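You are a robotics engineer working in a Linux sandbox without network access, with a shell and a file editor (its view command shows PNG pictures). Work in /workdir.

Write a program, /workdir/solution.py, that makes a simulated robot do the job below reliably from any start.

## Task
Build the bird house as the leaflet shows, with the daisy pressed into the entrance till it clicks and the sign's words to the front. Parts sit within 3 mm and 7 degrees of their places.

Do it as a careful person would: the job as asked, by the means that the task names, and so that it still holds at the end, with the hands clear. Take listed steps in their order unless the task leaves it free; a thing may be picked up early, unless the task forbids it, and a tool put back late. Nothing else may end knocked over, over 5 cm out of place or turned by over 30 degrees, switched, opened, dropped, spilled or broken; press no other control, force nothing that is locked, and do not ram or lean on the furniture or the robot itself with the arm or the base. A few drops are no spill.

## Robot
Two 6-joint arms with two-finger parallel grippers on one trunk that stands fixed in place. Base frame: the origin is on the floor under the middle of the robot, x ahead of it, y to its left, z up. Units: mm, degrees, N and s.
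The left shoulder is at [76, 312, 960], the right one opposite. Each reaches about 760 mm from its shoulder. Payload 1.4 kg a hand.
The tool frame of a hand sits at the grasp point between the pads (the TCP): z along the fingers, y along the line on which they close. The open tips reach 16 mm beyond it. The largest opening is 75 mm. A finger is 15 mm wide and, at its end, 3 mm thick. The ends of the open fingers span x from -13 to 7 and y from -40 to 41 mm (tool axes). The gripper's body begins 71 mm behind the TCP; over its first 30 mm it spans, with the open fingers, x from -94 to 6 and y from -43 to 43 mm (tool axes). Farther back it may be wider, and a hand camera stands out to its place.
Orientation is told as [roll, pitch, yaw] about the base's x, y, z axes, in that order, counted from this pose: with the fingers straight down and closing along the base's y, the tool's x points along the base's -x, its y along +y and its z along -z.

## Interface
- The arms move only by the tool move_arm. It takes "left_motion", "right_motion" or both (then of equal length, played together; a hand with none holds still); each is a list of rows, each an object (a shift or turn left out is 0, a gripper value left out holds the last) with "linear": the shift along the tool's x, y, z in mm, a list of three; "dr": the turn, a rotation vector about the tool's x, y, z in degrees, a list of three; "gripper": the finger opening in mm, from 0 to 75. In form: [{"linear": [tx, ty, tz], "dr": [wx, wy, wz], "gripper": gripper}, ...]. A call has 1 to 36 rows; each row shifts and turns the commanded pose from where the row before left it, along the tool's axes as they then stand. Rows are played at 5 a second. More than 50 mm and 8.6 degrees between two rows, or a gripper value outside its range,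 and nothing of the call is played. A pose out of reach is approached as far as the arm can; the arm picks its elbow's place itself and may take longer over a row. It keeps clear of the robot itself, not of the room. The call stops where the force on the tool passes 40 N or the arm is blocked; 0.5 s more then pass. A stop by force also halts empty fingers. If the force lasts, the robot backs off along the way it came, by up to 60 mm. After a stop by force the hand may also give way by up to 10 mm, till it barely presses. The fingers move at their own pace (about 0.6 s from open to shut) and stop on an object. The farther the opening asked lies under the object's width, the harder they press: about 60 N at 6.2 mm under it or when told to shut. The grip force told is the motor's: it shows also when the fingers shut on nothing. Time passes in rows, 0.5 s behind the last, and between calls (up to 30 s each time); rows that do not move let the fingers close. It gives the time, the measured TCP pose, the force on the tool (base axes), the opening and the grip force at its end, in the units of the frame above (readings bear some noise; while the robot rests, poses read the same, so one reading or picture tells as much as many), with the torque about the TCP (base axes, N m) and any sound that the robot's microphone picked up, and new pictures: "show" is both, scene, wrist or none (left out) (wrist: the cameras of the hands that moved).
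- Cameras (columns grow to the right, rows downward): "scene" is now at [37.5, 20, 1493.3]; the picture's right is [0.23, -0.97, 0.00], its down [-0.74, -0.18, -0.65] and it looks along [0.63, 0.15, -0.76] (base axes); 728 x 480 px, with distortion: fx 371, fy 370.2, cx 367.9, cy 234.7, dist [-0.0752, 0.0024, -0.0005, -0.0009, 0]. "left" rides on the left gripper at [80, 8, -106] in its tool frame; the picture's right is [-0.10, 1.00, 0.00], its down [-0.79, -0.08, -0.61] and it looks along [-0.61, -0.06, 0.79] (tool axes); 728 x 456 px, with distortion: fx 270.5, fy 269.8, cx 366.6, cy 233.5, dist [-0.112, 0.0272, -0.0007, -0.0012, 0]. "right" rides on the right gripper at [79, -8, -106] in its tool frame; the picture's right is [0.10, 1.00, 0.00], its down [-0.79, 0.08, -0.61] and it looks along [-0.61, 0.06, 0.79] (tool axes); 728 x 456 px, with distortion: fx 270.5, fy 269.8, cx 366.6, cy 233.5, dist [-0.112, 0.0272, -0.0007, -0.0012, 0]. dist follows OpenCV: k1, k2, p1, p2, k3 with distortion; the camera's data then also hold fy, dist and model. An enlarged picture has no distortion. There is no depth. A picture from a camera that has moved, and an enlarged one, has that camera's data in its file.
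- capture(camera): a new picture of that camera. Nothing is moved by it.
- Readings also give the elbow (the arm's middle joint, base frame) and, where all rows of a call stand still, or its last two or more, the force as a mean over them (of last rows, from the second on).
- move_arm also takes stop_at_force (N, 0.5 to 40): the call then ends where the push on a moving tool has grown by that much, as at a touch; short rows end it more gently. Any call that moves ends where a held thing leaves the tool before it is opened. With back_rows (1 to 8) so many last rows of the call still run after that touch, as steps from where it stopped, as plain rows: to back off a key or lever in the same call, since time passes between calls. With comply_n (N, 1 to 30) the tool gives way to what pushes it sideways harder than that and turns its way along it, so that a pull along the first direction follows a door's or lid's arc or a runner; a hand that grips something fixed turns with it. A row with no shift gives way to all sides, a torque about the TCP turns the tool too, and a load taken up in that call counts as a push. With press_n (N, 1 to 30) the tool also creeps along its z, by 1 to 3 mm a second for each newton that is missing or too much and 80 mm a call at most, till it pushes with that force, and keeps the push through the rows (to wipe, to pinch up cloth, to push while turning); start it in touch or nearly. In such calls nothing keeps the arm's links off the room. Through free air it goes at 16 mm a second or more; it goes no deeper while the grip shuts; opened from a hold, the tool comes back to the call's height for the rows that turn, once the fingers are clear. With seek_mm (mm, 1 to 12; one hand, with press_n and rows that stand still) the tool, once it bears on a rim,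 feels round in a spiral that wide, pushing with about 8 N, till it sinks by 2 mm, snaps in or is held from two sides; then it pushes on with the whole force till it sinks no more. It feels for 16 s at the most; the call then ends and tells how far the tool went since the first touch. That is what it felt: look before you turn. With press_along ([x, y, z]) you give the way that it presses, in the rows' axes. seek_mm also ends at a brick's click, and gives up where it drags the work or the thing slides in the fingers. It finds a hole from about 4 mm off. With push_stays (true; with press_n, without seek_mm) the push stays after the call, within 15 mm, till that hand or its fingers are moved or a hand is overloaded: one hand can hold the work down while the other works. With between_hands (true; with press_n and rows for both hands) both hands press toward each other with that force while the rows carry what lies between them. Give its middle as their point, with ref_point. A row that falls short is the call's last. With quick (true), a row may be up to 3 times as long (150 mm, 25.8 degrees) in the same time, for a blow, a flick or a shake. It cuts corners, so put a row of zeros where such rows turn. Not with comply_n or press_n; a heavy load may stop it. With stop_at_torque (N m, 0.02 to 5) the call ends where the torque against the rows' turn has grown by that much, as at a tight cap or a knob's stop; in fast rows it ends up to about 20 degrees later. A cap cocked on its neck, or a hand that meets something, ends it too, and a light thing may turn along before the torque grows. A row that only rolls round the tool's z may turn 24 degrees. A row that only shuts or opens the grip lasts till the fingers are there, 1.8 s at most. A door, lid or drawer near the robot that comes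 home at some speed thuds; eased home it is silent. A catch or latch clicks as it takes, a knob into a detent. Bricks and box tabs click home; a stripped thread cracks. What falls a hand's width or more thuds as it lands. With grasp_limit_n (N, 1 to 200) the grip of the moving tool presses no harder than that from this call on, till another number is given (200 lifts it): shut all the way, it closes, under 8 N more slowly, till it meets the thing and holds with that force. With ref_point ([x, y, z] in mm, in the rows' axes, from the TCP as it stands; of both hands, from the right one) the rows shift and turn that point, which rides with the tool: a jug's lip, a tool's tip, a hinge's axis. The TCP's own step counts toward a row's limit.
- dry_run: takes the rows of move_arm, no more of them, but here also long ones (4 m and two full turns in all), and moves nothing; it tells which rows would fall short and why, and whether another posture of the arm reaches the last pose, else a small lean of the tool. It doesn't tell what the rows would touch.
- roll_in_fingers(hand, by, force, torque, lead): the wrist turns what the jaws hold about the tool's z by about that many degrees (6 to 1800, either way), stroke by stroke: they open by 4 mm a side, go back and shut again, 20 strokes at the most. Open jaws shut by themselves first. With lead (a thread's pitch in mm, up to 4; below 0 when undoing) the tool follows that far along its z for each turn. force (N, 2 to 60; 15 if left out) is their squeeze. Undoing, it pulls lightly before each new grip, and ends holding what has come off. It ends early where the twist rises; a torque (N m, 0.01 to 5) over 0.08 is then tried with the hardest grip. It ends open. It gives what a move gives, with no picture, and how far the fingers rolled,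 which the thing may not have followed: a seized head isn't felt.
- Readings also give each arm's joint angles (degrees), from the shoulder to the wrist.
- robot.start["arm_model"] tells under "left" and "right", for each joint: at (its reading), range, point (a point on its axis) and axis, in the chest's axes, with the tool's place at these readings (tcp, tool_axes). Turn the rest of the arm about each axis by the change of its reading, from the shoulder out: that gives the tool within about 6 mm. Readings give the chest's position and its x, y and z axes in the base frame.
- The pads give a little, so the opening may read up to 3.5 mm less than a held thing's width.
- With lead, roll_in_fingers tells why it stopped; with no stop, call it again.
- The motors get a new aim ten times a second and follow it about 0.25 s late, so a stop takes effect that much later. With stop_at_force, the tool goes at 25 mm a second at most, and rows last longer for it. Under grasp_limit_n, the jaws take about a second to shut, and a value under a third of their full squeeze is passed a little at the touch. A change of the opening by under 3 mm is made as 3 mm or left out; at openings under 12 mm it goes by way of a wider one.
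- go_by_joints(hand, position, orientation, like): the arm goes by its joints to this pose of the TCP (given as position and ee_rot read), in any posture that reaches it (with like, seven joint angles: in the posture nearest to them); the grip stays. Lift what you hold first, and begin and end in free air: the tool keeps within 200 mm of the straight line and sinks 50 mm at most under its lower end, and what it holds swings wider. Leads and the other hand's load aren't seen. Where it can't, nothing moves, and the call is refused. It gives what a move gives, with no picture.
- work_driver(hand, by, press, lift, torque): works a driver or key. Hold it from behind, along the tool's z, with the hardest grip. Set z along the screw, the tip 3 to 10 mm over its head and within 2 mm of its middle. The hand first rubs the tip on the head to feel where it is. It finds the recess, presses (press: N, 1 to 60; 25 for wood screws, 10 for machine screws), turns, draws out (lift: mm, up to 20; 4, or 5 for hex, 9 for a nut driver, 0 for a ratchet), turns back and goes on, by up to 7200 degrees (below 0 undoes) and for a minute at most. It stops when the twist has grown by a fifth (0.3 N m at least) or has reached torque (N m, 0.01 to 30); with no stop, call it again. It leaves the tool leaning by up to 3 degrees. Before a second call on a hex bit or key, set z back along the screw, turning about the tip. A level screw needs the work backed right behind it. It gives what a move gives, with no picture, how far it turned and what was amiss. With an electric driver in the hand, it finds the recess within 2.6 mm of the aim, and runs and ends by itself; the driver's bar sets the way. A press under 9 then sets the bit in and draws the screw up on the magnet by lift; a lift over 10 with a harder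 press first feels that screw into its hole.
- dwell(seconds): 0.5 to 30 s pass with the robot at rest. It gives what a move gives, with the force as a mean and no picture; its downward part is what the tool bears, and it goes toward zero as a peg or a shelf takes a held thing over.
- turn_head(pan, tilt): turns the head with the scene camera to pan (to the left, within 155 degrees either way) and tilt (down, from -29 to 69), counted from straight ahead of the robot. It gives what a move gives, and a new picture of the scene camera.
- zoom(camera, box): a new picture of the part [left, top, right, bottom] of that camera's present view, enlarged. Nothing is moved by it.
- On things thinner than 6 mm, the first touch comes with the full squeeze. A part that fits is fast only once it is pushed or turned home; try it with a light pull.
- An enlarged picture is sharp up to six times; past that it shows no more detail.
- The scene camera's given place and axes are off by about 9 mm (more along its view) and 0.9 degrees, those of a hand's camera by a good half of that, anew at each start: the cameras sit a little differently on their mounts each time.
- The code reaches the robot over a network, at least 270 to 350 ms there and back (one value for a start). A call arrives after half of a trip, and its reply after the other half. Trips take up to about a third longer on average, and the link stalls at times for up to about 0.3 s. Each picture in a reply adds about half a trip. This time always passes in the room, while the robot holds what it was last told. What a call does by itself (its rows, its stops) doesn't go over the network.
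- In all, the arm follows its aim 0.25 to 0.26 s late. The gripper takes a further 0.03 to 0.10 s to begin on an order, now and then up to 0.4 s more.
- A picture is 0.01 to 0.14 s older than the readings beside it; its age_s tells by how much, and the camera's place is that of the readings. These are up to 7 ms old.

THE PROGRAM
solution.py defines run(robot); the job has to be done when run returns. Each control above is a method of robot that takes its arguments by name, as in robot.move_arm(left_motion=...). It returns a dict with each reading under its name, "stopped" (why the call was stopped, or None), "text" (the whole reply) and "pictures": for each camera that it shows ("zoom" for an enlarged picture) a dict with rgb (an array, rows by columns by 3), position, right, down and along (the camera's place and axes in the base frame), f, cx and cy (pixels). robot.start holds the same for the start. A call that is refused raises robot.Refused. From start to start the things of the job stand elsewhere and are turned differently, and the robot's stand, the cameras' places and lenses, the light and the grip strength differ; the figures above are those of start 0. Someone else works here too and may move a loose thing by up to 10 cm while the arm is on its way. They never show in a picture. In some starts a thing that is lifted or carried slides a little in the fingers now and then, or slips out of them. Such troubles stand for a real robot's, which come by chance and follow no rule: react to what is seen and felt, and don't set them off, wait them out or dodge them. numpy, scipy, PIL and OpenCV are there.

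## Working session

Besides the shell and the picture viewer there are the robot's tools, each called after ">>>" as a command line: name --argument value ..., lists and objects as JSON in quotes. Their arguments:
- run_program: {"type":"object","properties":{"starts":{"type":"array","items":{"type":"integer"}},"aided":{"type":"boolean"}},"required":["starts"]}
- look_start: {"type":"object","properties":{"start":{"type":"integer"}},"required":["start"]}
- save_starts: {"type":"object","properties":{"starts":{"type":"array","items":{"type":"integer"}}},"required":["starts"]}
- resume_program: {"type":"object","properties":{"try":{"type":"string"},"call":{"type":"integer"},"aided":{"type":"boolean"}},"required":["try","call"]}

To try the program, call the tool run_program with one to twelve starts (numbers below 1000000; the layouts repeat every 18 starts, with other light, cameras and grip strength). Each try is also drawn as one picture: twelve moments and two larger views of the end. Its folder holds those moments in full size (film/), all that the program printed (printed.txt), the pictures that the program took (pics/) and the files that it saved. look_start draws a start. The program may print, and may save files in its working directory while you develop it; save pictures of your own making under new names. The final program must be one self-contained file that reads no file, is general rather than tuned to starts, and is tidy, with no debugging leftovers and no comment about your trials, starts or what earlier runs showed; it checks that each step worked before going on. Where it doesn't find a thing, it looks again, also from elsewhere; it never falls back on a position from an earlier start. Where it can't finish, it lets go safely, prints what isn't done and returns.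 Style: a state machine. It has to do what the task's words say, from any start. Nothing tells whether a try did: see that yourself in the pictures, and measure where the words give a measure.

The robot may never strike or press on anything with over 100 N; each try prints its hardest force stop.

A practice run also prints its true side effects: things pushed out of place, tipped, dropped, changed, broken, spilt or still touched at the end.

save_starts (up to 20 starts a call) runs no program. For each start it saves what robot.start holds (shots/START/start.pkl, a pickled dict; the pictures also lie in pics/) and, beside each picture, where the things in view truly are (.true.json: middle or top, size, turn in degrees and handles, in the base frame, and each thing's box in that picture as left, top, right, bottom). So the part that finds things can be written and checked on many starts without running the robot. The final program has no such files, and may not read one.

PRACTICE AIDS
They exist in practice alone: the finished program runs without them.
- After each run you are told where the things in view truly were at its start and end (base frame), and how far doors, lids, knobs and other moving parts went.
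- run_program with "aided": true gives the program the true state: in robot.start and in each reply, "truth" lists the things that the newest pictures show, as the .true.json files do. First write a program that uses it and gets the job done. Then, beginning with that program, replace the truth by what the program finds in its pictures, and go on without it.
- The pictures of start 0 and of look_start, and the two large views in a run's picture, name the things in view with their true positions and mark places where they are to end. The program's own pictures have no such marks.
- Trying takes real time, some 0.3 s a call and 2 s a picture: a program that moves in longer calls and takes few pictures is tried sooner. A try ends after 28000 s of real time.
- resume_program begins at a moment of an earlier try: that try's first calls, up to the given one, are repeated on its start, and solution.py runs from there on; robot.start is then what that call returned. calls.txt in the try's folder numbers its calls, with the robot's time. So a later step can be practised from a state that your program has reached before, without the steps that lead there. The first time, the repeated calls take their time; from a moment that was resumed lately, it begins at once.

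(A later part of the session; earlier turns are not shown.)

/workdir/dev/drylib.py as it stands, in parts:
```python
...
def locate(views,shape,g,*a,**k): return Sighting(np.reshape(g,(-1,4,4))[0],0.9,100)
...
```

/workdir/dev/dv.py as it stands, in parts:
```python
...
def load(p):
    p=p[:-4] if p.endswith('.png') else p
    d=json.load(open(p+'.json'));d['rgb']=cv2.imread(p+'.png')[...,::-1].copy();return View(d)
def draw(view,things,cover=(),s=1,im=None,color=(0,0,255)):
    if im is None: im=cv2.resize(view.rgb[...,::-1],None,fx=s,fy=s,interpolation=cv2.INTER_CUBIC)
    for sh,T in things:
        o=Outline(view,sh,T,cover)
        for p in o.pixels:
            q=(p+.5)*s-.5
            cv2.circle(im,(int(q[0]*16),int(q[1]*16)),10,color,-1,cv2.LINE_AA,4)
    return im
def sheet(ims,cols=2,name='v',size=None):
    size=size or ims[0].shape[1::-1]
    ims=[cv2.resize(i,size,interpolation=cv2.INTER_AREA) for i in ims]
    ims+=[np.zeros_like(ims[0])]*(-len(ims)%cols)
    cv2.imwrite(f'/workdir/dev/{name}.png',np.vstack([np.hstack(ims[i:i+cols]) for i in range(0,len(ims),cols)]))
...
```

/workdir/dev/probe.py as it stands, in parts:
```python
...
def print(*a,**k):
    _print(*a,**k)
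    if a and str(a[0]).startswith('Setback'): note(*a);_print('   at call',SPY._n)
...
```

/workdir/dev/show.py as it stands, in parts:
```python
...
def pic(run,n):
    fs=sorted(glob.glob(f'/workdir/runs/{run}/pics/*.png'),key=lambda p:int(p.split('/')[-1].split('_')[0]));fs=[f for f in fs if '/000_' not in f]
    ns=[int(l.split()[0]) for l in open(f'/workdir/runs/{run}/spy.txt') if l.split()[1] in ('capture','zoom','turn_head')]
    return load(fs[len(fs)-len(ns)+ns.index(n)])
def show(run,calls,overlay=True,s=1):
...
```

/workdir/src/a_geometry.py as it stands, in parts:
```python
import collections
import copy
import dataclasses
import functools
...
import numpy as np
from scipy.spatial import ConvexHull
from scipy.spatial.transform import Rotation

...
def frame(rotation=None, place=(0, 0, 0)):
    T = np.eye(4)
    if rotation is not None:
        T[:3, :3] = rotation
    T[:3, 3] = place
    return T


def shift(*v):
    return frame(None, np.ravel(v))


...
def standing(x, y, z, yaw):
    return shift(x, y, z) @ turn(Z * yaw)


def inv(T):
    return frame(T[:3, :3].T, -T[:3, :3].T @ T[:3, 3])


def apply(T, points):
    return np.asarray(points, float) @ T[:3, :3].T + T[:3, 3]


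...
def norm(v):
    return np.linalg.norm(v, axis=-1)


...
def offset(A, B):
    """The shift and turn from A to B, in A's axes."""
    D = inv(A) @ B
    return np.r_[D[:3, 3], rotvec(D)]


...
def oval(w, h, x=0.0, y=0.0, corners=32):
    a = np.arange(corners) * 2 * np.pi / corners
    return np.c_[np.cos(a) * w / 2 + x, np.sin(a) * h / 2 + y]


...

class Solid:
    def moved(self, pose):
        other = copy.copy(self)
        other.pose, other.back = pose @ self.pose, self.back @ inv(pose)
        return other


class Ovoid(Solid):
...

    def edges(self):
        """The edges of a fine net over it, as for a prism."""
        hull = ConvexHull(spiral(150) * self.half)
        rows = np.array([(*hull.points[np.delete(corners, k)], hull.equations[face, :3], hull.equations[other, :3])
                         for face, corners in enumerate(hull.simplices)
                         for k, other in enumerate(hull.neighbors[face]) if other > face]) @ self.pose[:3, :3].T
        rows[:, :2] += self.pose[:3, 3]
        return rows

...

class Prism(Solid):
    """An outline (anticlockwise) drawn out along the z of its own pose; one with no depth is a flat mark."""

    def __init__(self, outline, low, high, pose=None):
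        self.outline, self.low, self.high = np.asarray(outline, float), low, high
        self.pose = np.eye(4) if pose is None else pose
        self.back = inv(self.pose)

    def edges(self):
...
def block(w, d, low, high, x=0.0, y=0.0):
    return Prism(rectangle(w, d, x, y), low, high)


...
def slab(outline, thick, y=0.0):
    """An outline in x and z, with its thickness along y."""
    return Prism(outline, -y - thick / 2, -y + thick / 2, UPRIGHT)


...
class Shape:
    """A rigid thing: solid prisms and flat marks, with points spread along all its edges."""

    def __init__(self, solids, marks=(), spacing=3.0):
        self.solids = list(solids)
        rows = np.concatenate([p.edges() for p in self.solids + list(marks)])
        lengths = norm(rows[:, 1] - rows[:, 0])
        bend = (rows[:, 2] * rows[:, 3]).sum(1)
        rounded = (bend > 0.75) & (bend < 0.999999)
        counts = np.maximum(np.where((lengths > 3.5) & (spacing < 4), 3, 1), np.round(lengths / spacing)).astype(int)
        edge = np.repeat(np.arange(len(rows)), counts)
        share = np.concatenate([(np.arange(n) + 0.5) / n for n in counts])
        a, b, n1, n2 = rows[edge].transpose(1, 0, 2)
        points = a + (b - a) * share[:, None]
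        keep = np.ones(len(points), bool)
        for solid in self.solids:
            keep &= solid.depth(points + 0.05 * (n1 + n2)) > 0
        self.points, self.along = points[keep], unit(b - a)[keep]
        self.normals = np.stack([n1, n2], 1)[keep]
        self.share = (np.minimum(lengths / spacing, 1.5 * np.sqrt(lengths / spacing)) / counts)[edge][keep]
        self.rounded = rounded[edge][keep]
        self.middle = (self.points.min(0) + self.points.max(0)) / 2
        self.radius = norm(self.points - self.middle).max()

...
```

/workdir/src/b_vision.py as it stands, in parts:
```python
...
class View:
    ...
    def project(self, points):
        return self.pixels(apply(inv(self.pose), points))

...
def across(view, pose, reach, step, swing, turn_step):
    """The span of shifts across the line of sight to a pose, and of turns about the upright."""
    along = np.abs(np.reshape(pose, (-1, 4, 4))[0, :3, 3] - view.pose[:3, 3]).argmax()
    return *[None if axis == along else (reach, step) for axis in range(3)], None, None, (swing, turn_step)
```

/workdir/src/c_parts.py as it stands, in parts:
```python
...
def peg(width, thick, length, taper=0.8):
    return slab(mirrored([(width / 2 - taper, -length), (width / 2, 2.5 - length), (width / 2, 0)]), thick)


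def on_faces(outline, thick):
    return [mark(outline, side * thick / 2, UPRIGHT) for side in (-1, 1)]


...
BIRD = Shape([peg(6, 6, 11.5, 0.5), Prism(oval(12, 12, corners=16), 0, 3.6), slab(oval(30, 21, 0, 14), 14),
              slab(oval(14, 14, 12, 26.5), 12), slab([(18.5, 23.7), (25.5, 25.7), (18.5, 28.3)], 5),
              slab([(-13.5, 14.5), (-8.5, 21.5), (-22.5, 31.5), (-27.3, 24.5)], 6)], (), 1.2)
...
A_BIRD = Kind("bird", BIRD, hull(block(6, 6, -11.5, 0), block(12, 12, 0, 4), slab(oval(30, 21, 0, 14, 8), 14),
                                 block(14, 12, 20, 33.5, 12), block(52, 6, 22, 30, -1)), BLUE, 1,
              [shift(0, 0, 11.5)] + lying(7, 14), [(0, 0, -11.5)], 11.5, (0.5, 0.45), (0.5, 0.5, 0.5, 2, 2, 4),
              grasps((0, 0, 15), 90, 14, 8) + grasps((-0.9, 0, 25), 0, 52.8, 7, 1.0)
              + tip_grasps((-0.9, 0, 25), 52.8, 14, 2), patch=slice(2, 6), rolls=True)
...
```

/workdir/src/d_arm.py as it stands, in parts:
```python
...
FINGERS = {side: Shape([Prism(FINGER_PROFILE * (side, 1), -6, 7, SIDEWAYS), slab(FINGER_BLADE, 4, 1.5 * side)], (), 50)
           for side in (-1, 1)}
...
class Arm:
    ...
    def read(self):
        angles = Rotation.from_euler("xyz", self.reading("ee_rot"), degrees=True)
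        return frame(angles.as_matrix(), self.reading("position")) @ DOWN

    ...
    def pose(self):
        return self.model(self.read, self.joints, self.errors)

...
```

View /workdir/dev/v.png

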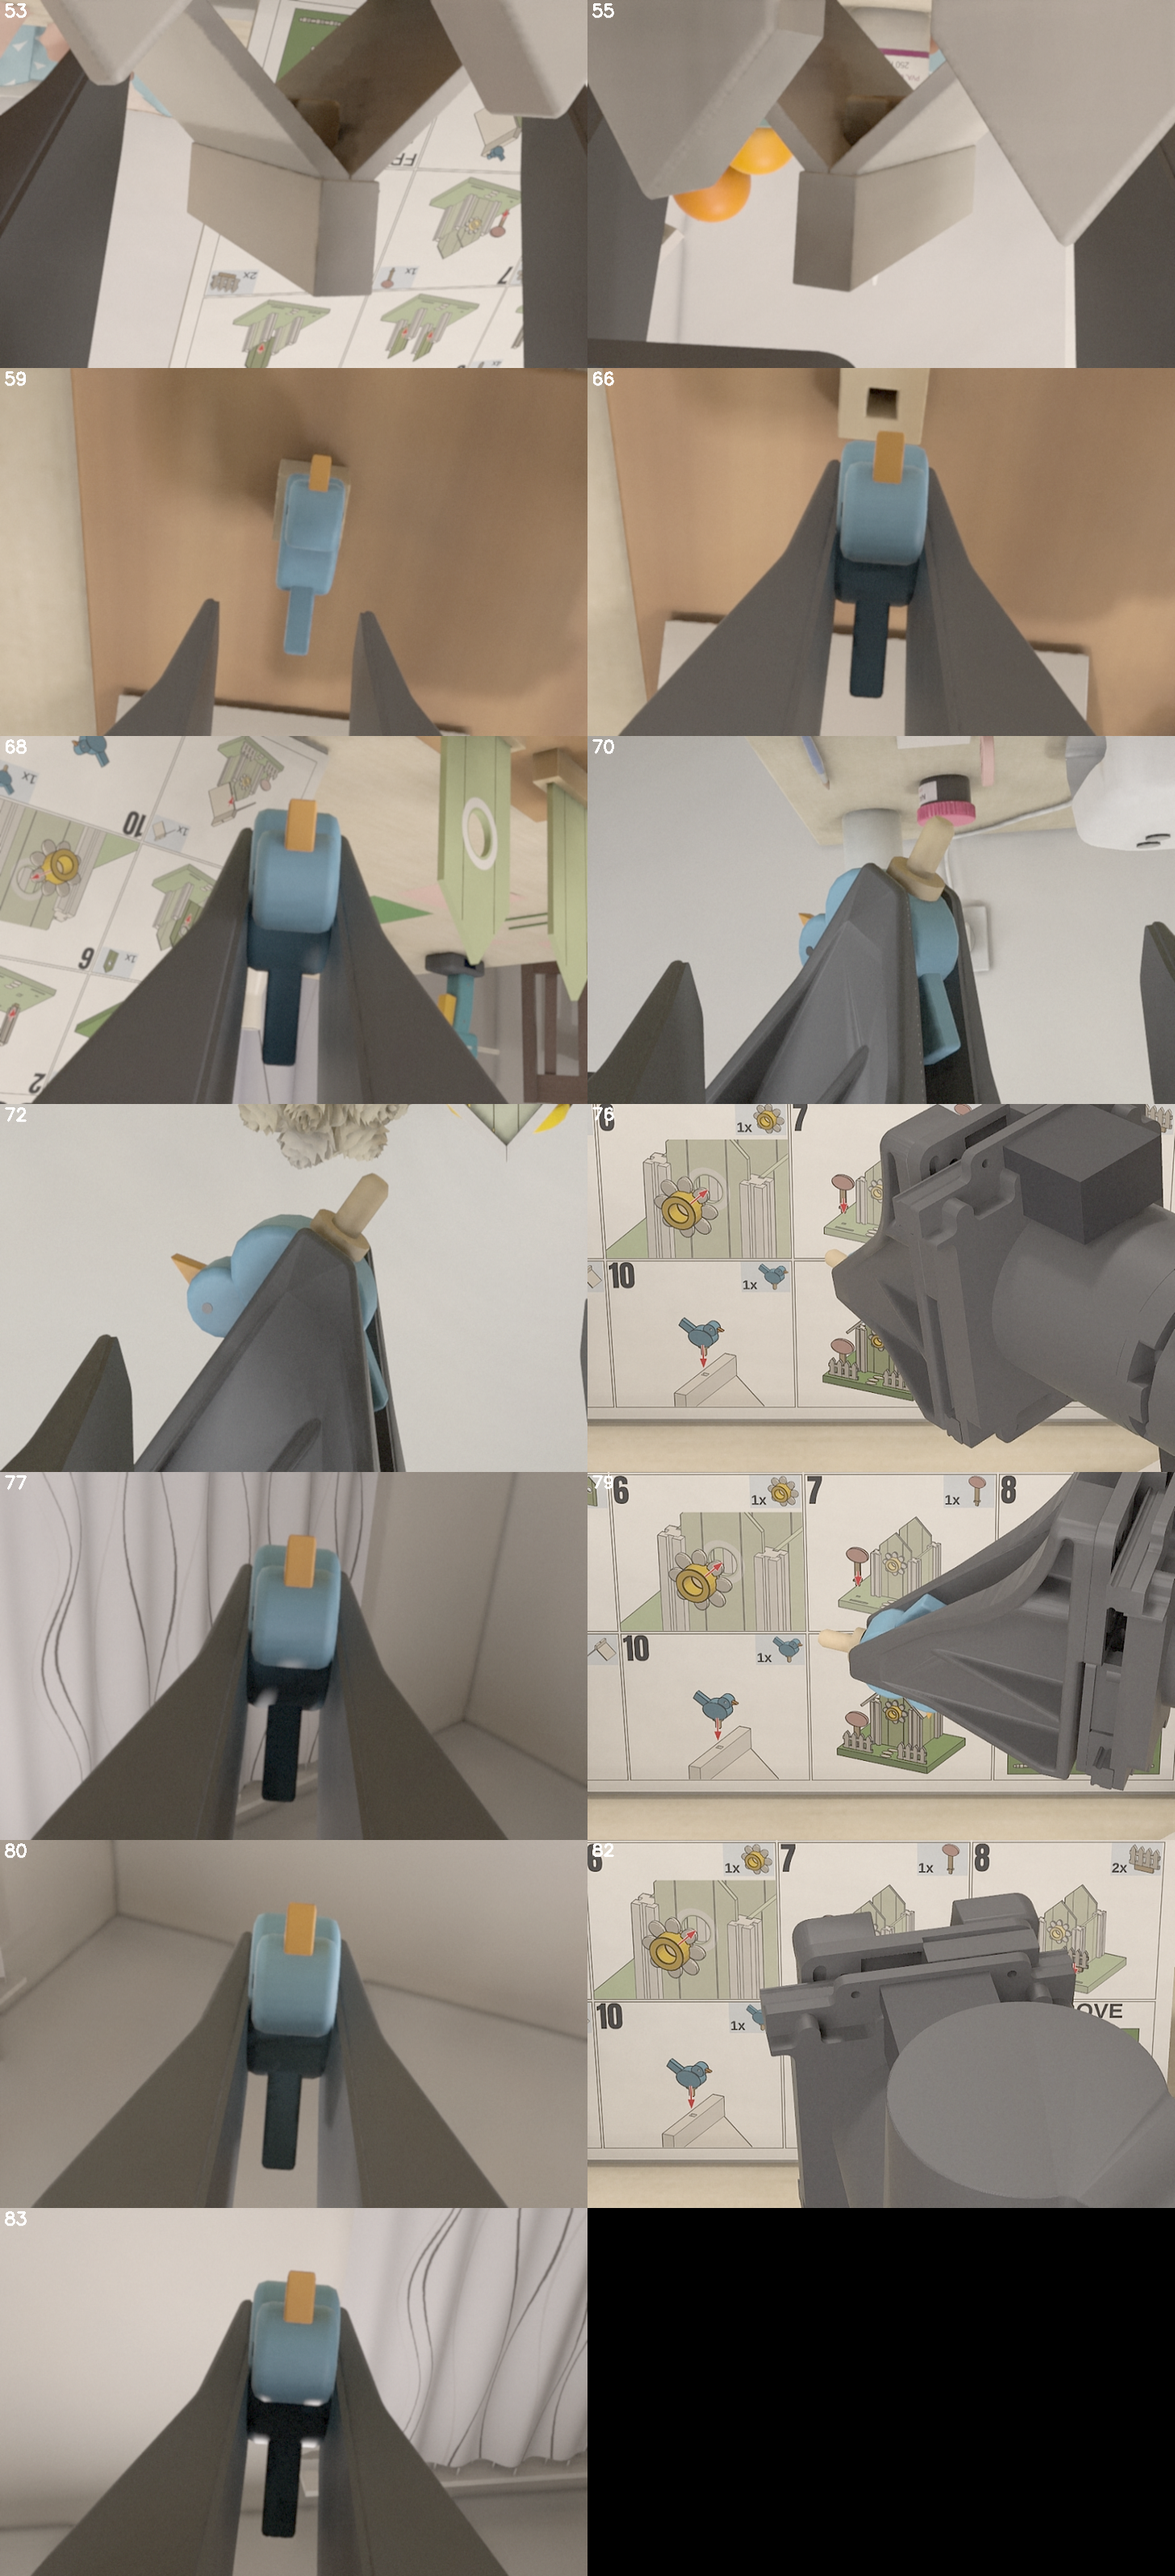

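```bash
cd /workdir; python - <<'E'
def sub(p,*pairs):
    s=open(p).read()
    for a,b in pairs:
        assert a in s,(p,a)
        s=s.replace(a,b)
    open(p,'w').write(s)
s=open('src/a_geometry.py').read()
a=s.index("class Solid:");b=s.index("class Prism(Solid):")
s=s[:a]+s[b:]
s=s.replace("class Prism(Solid):","class Prism:").replace("from scipy.spatial import ConvexHull\n","").replace("import copy\n","")
s=s.replace('''    def edges(self):
        """Rows of start''','''    def moved(self, pose):
        return Prism(self.outline, self.low, self.high, pose @ self.pose)

    def edges(self):
        """Rows of start''')
s=s.replace('''with points spread along all its edges."""

    def __init__(self, solids, marks=(), spacing=3.0):''','''with points spread along all its edges.

    A rounded edge, as all are of a smooth shape, shows only where it is part of the silhouette.
    """

    def __init__(self, solids, marks=(), spacing=3.0, smooth=False):''')
s=s.replace("rounded = (bend > 0.75) & (bend < 0.999999)","rounded = ((bend > 0.75) | smooth) & (bend < 0.999999)")
open('src/a_geometry.py','w').write(s)
E
python -c "
import json
for t in json.load(open('shots/0/pics/000_scene.true.json'))['things']:
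    if t['name'] in('wooden bird','pitched roof'): print(t)
"
cat > dev/t14.py <<'E'
exec(open('/workdir/dev/show.py').read().split("if __"+"name")[0])
def get(run,calls,name):
    L=pickle.load(open(f'runs/{run}/log.pkl','rb'));out=[]
    for c in calls:
        e=[e for e in L if e[1]==name and e[2][0][0]==c][0];v=pic(run,c);v.pose=e[2][0][1];out.append([v,e[4],[]])
    return out
def bird(bw,bh,bz,hd,hx,hz,ht,kx,kz,k0,k1,kt,tx,tz,ta,tw,tt,cw,ch,pw,pl,ex,ez):
    tail=apply(standing(tx,tz,0,ta),[(0,-tw/2,0),(0,tw/2,0),(-20,tw/2,0),(-20,-tw/2,0)])[:,:2]
    return Shape([peg(pw,pw,pl,0.5),block(cw,cw,0,ch),slab(oval(bw,bh,0,bz),14),slab(oval(hd,hd,hx,hz),ht),slab([(17.5,k0),(kx,kz),(17.5,k1)],kt),slab(tail,tt)],on_faces(oval(2.2,2.2,ex,ez,8),ht),1.2,True)
par=dict(bw=30,bh=21,bz=14,hd=14,hx=12,hz=26.5,ht=12,kx=25.5,kz=25.7,k0=23.5,k1=28.7,kt=4,tx=-9.3,tz=16.4,ta=-36,tw=8.6,tt=6,cw=10,ch=3.6,pw=6,pl=11.5,ex=14,ez=28.3)
vs=get('021_start0',(63,65),'bird')+get('022_start0',(59,68,70,72),'bird')
for e in vs[:3]: e[2]=[(Shape([block(18,18,-12,0)]),None)]
H=inv([g for g in A_BIRD.grasps if g.tilt==0 and g.width==14][0].hand)
for e in vs[3:]: e[2]=[(Shape([s.moved(shift(0,sd*6.5,0)) for s in FINGERS[sd].solids],(),50),'h') for sd in(-1,1)]
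hold=inv(vs[3][0].pose@inv(frame()))
L=pickle.load(open('runs/022_start0/states.pkl','rb'))[1]
def cov(e,T): return [(s,T if w is None else T@HAND) for s,w in e[2]]
g=[g for g in A_BIRD.grasps if g.tilt==0 and g.width==14];HAND=min((x.hand for x in g),key=lambda h:norm(offset(vs[3][1]@h@shift(80,-8,-106),vs[3][0].pose)[:3]))
sh=bird(**par)
for e in vs:
    s=locate([e[0]],sh,e[1],(5,5,5,3,3,3),across(e[0],e[1],14,.5,6,2),cov(e,e[1]));e[1]=s.pose
    s=locate([e[0]],sh,e[1],(5,5,5,3,3,3),across(e[0],e[1],3,.3,4,2),cov(e,e[1]));e[1]=s.pose;print(s.support)
def sc(par):
    sh=bird(**par);r=[locate([e[0]],sh,e[1],(1,1,1,1,1,1),None,cov(e,e[1])) for e in vs];return sum(x.support for x in r),r
best,r=sc(par);print(best)
for st in (.6,.3,.15):
    for k in par:
        if k in('pl','pw') and st>.5: continue
        for d in (-st,st):
            while True:
                q=dict(par);q[k]=round(q[k]+d*(3 if k=='ta' else 1),2)
                b,rr=sc(q)
                if b>best+.008:
                    best,par,r=b,q,rr
                    for e,x in zip(vs,r): e[1]=x.pose
                else: break
    print(best,par,[round(x.support,2) for x in r],flush=True)
ims=[]
for e in vs:
    v=e[0];v.rgb=np.uint8(255*(v.rgb/255)**.6);im=draw(v,[(bird(**par),e[1])],cov(e,e[1]),s=1.5);c=(v.project(apply(e[1],[BIRD.middle]))[0]*1.5).astype(int).clip(250,(842,434))
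    ims.append(im[c[1]-250:c[1]+250,c[0]-250:c[0]+250])
sheet(ims,3)
E
OMP_NUM_THREADS=1 python dev/t14.py; cat /tmp/a0 | cut -c1-200
```

```text
{'name': 'pitched roof', 'centre': [573.0, -189.0, 802.0], 'size': [139.0, 122.0, 92.0], 'yaw': -89.0, 'tilt': 0, 'foot_top_z': [756.0, 848.0], 'box': [475, 239, 536, 310]}
{'name': 'wooden bird', 'centre': [582.0, -333.0, 779.0], 'size': [53.0, 14.0, 45.0], 'yaw': -89.0, 'tilt': 0, 'foot_top_z': [756.0, 801.0], 'box': [559, 279, 582, 291]}
0.7582319634363202
0.5173857724678502
0.8131186120621887
0.6833570101899047
0.47701133739313883
0.5492936557178175
3.7282469031568417
3.7621349793785615 {'bw': 30, 'bh': 21, 'bz': 14, 'hd': 14, 'hx': 12, 'hz': 26.5, 'ht': 12, 'kx': 25.5, 'kz': 25.7, 'k0': 24.7, 'k1': 28.7, 'kt': 4, 'tx': -9.3, 'tz': 16.4, 'ta': -36, 'tw': 8.6, 'tt': 6, 'cw': 10, 'ch': 3.6, 'pw': 6, 'pl': 11.5, 'ex': 14, 'ez': 28.3} [np.float64(0.72), np.float64(0.53), np.float64(0.81), np.float64(0.68), np.float64(0.49), np.float64(0.53)]
3.7804953300758113 {'bw': 30.3, 'bh': 21, 'bz': 14, 'hd': 14, 'hx': 12, 'hz': 26.5, 'ht': 12, 'kx': 25.5, 'kz': 25.7, 'k0': 24.7, 'k1': 28.7, 'kt': 4, 'tx': -9.3, 'tz': 16.4, 'ta': -36, 'tw': 8.6, 'tt': 6, 'cw': 10, 'ch': 3.6, 'pw': 6, 'pl': 11.5, 'ex': 14, 'ez': 28.3} [np.float64(0.76), np.float64(0.49), np.float64(0.8), np.float64(0.67), np.float64(0.49), np.float64(0.56)]
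3.7804953300758113 {'bw': 30.3, 'bh': 21, 'bz': 14, 'hd': 14, 'hx': 12, 'hz': 26.5, 'ht': 12, 'kx': 25.5, 'kz': 25.7, 'k0': 24.7, 'k1': 28.7, 'kt': 4, 'tx': -9.3, 'tz': 16.4, 'ta': -36, 'tw': 8.6, 'tt': 6, 'cw': 10, 'ch': 3.6, 'pw': 6, 'pl': 11.5, 'ex': 14, 'ez': 28.3} [np.float64(0.76), np.float64(0.49), np.float64(0.8), np.float64(0.67), np.float64(0.49), np.float64(0.56)]
1 54s dai:R30/-10 ent:L4/70 sig:R48/50 fen:R5/40 fen:L64/40 fen:R5/30 roo:R14/40 Setback: the bird cannot be brought to its place. Setback: the bird cannot be brought to its place. Not done:
13 24s dai:R30/-20 ent:L4/70 sig:R6/0 fen:R5/30 fen:R64/40 fen:R5/30 roo:R14/30 Setback: the bird cannot be brought to its place. Setback: the bird cannot be brought to its place. Not done:
4 24s dai:R30/-10 ent:L4/70 sig:R6/10 fen:R5/40 fen:R64/40 fen:R5/30 roo:R14/30 bir:R53/40 The bird house is built.
15 31s dai:R30/-10 ent:L4/70 sig:L6/60 fen:R5/40 fen:L64/40 fen:R5/40 roo:R14/40 bir:R14/20 bir:R53/40 The bird house is built.
16 23s dai:R30/-20 ent:L4/70 sig:R6/10 fen:R5/30 fen:R64/40 fen:R5/30 roo:R14/30 bir:R53/30 The bird house is built.
```

View /workdir/dev/v.png

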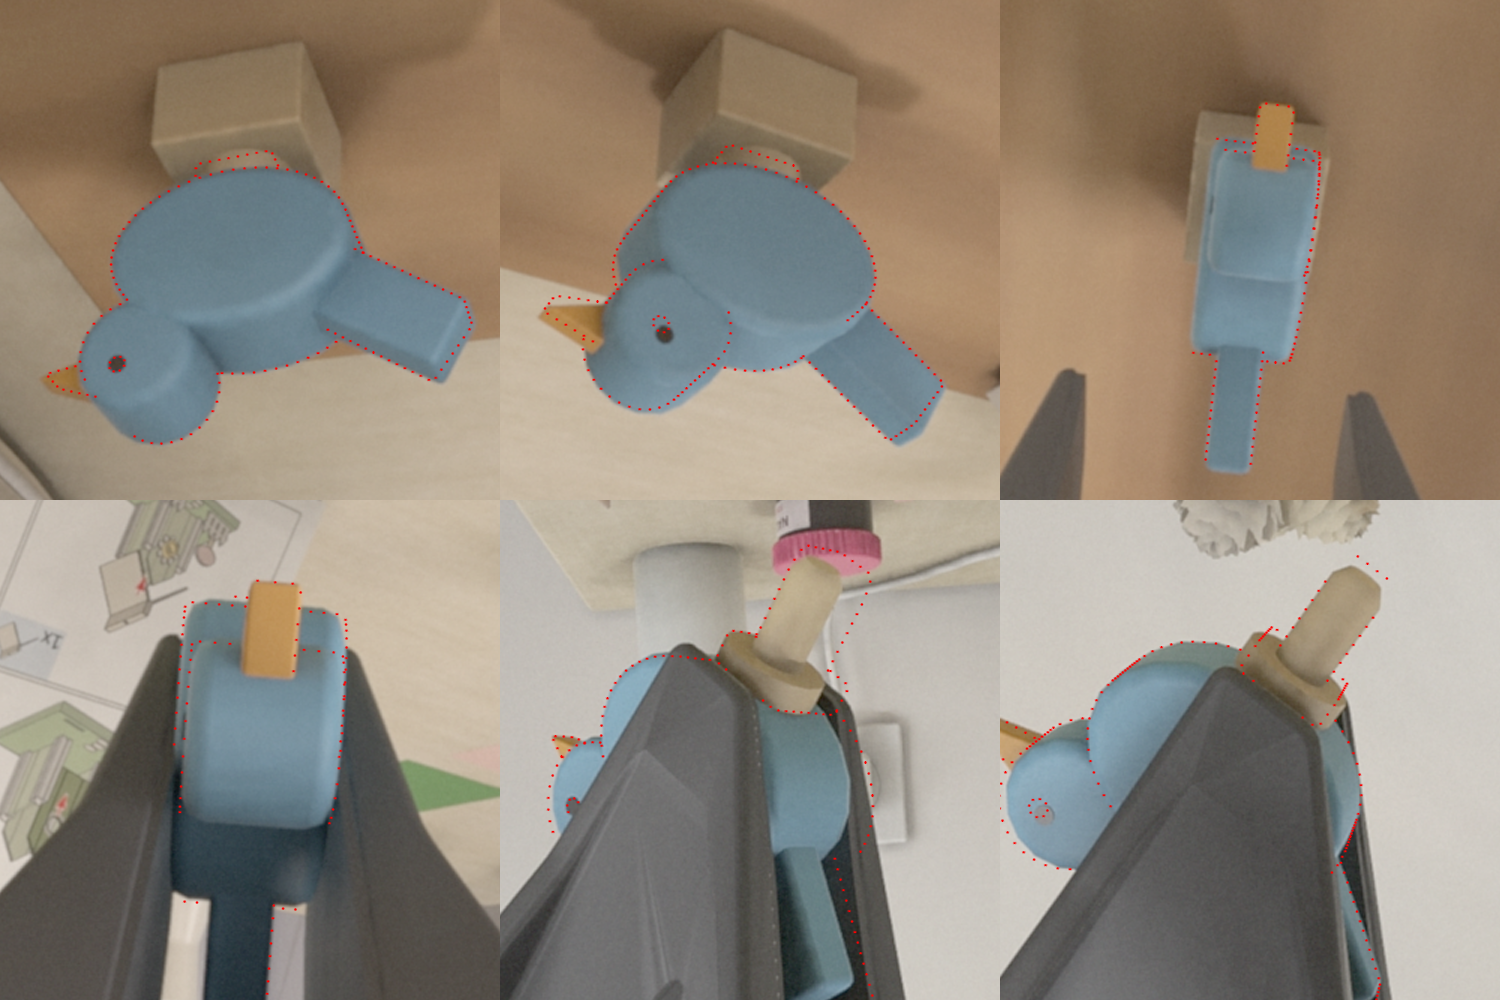

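```bash
cd /workdir && ls && wc -l src/*.py
```

```text
__pycache__
dev
dry.sh
mk.sh
pics
runs
shots
solution.py
sp.sh
src
start0
  231 src/a_geometry.py
  225 src/b_vision.py
  180 src/c_parts.py
  274 src/d_arm.py
  216 src/e_plan.py
  317 src/f_scene.py
  400 src/g_hand.py
  159 src/h_job.py
 2002 total
```

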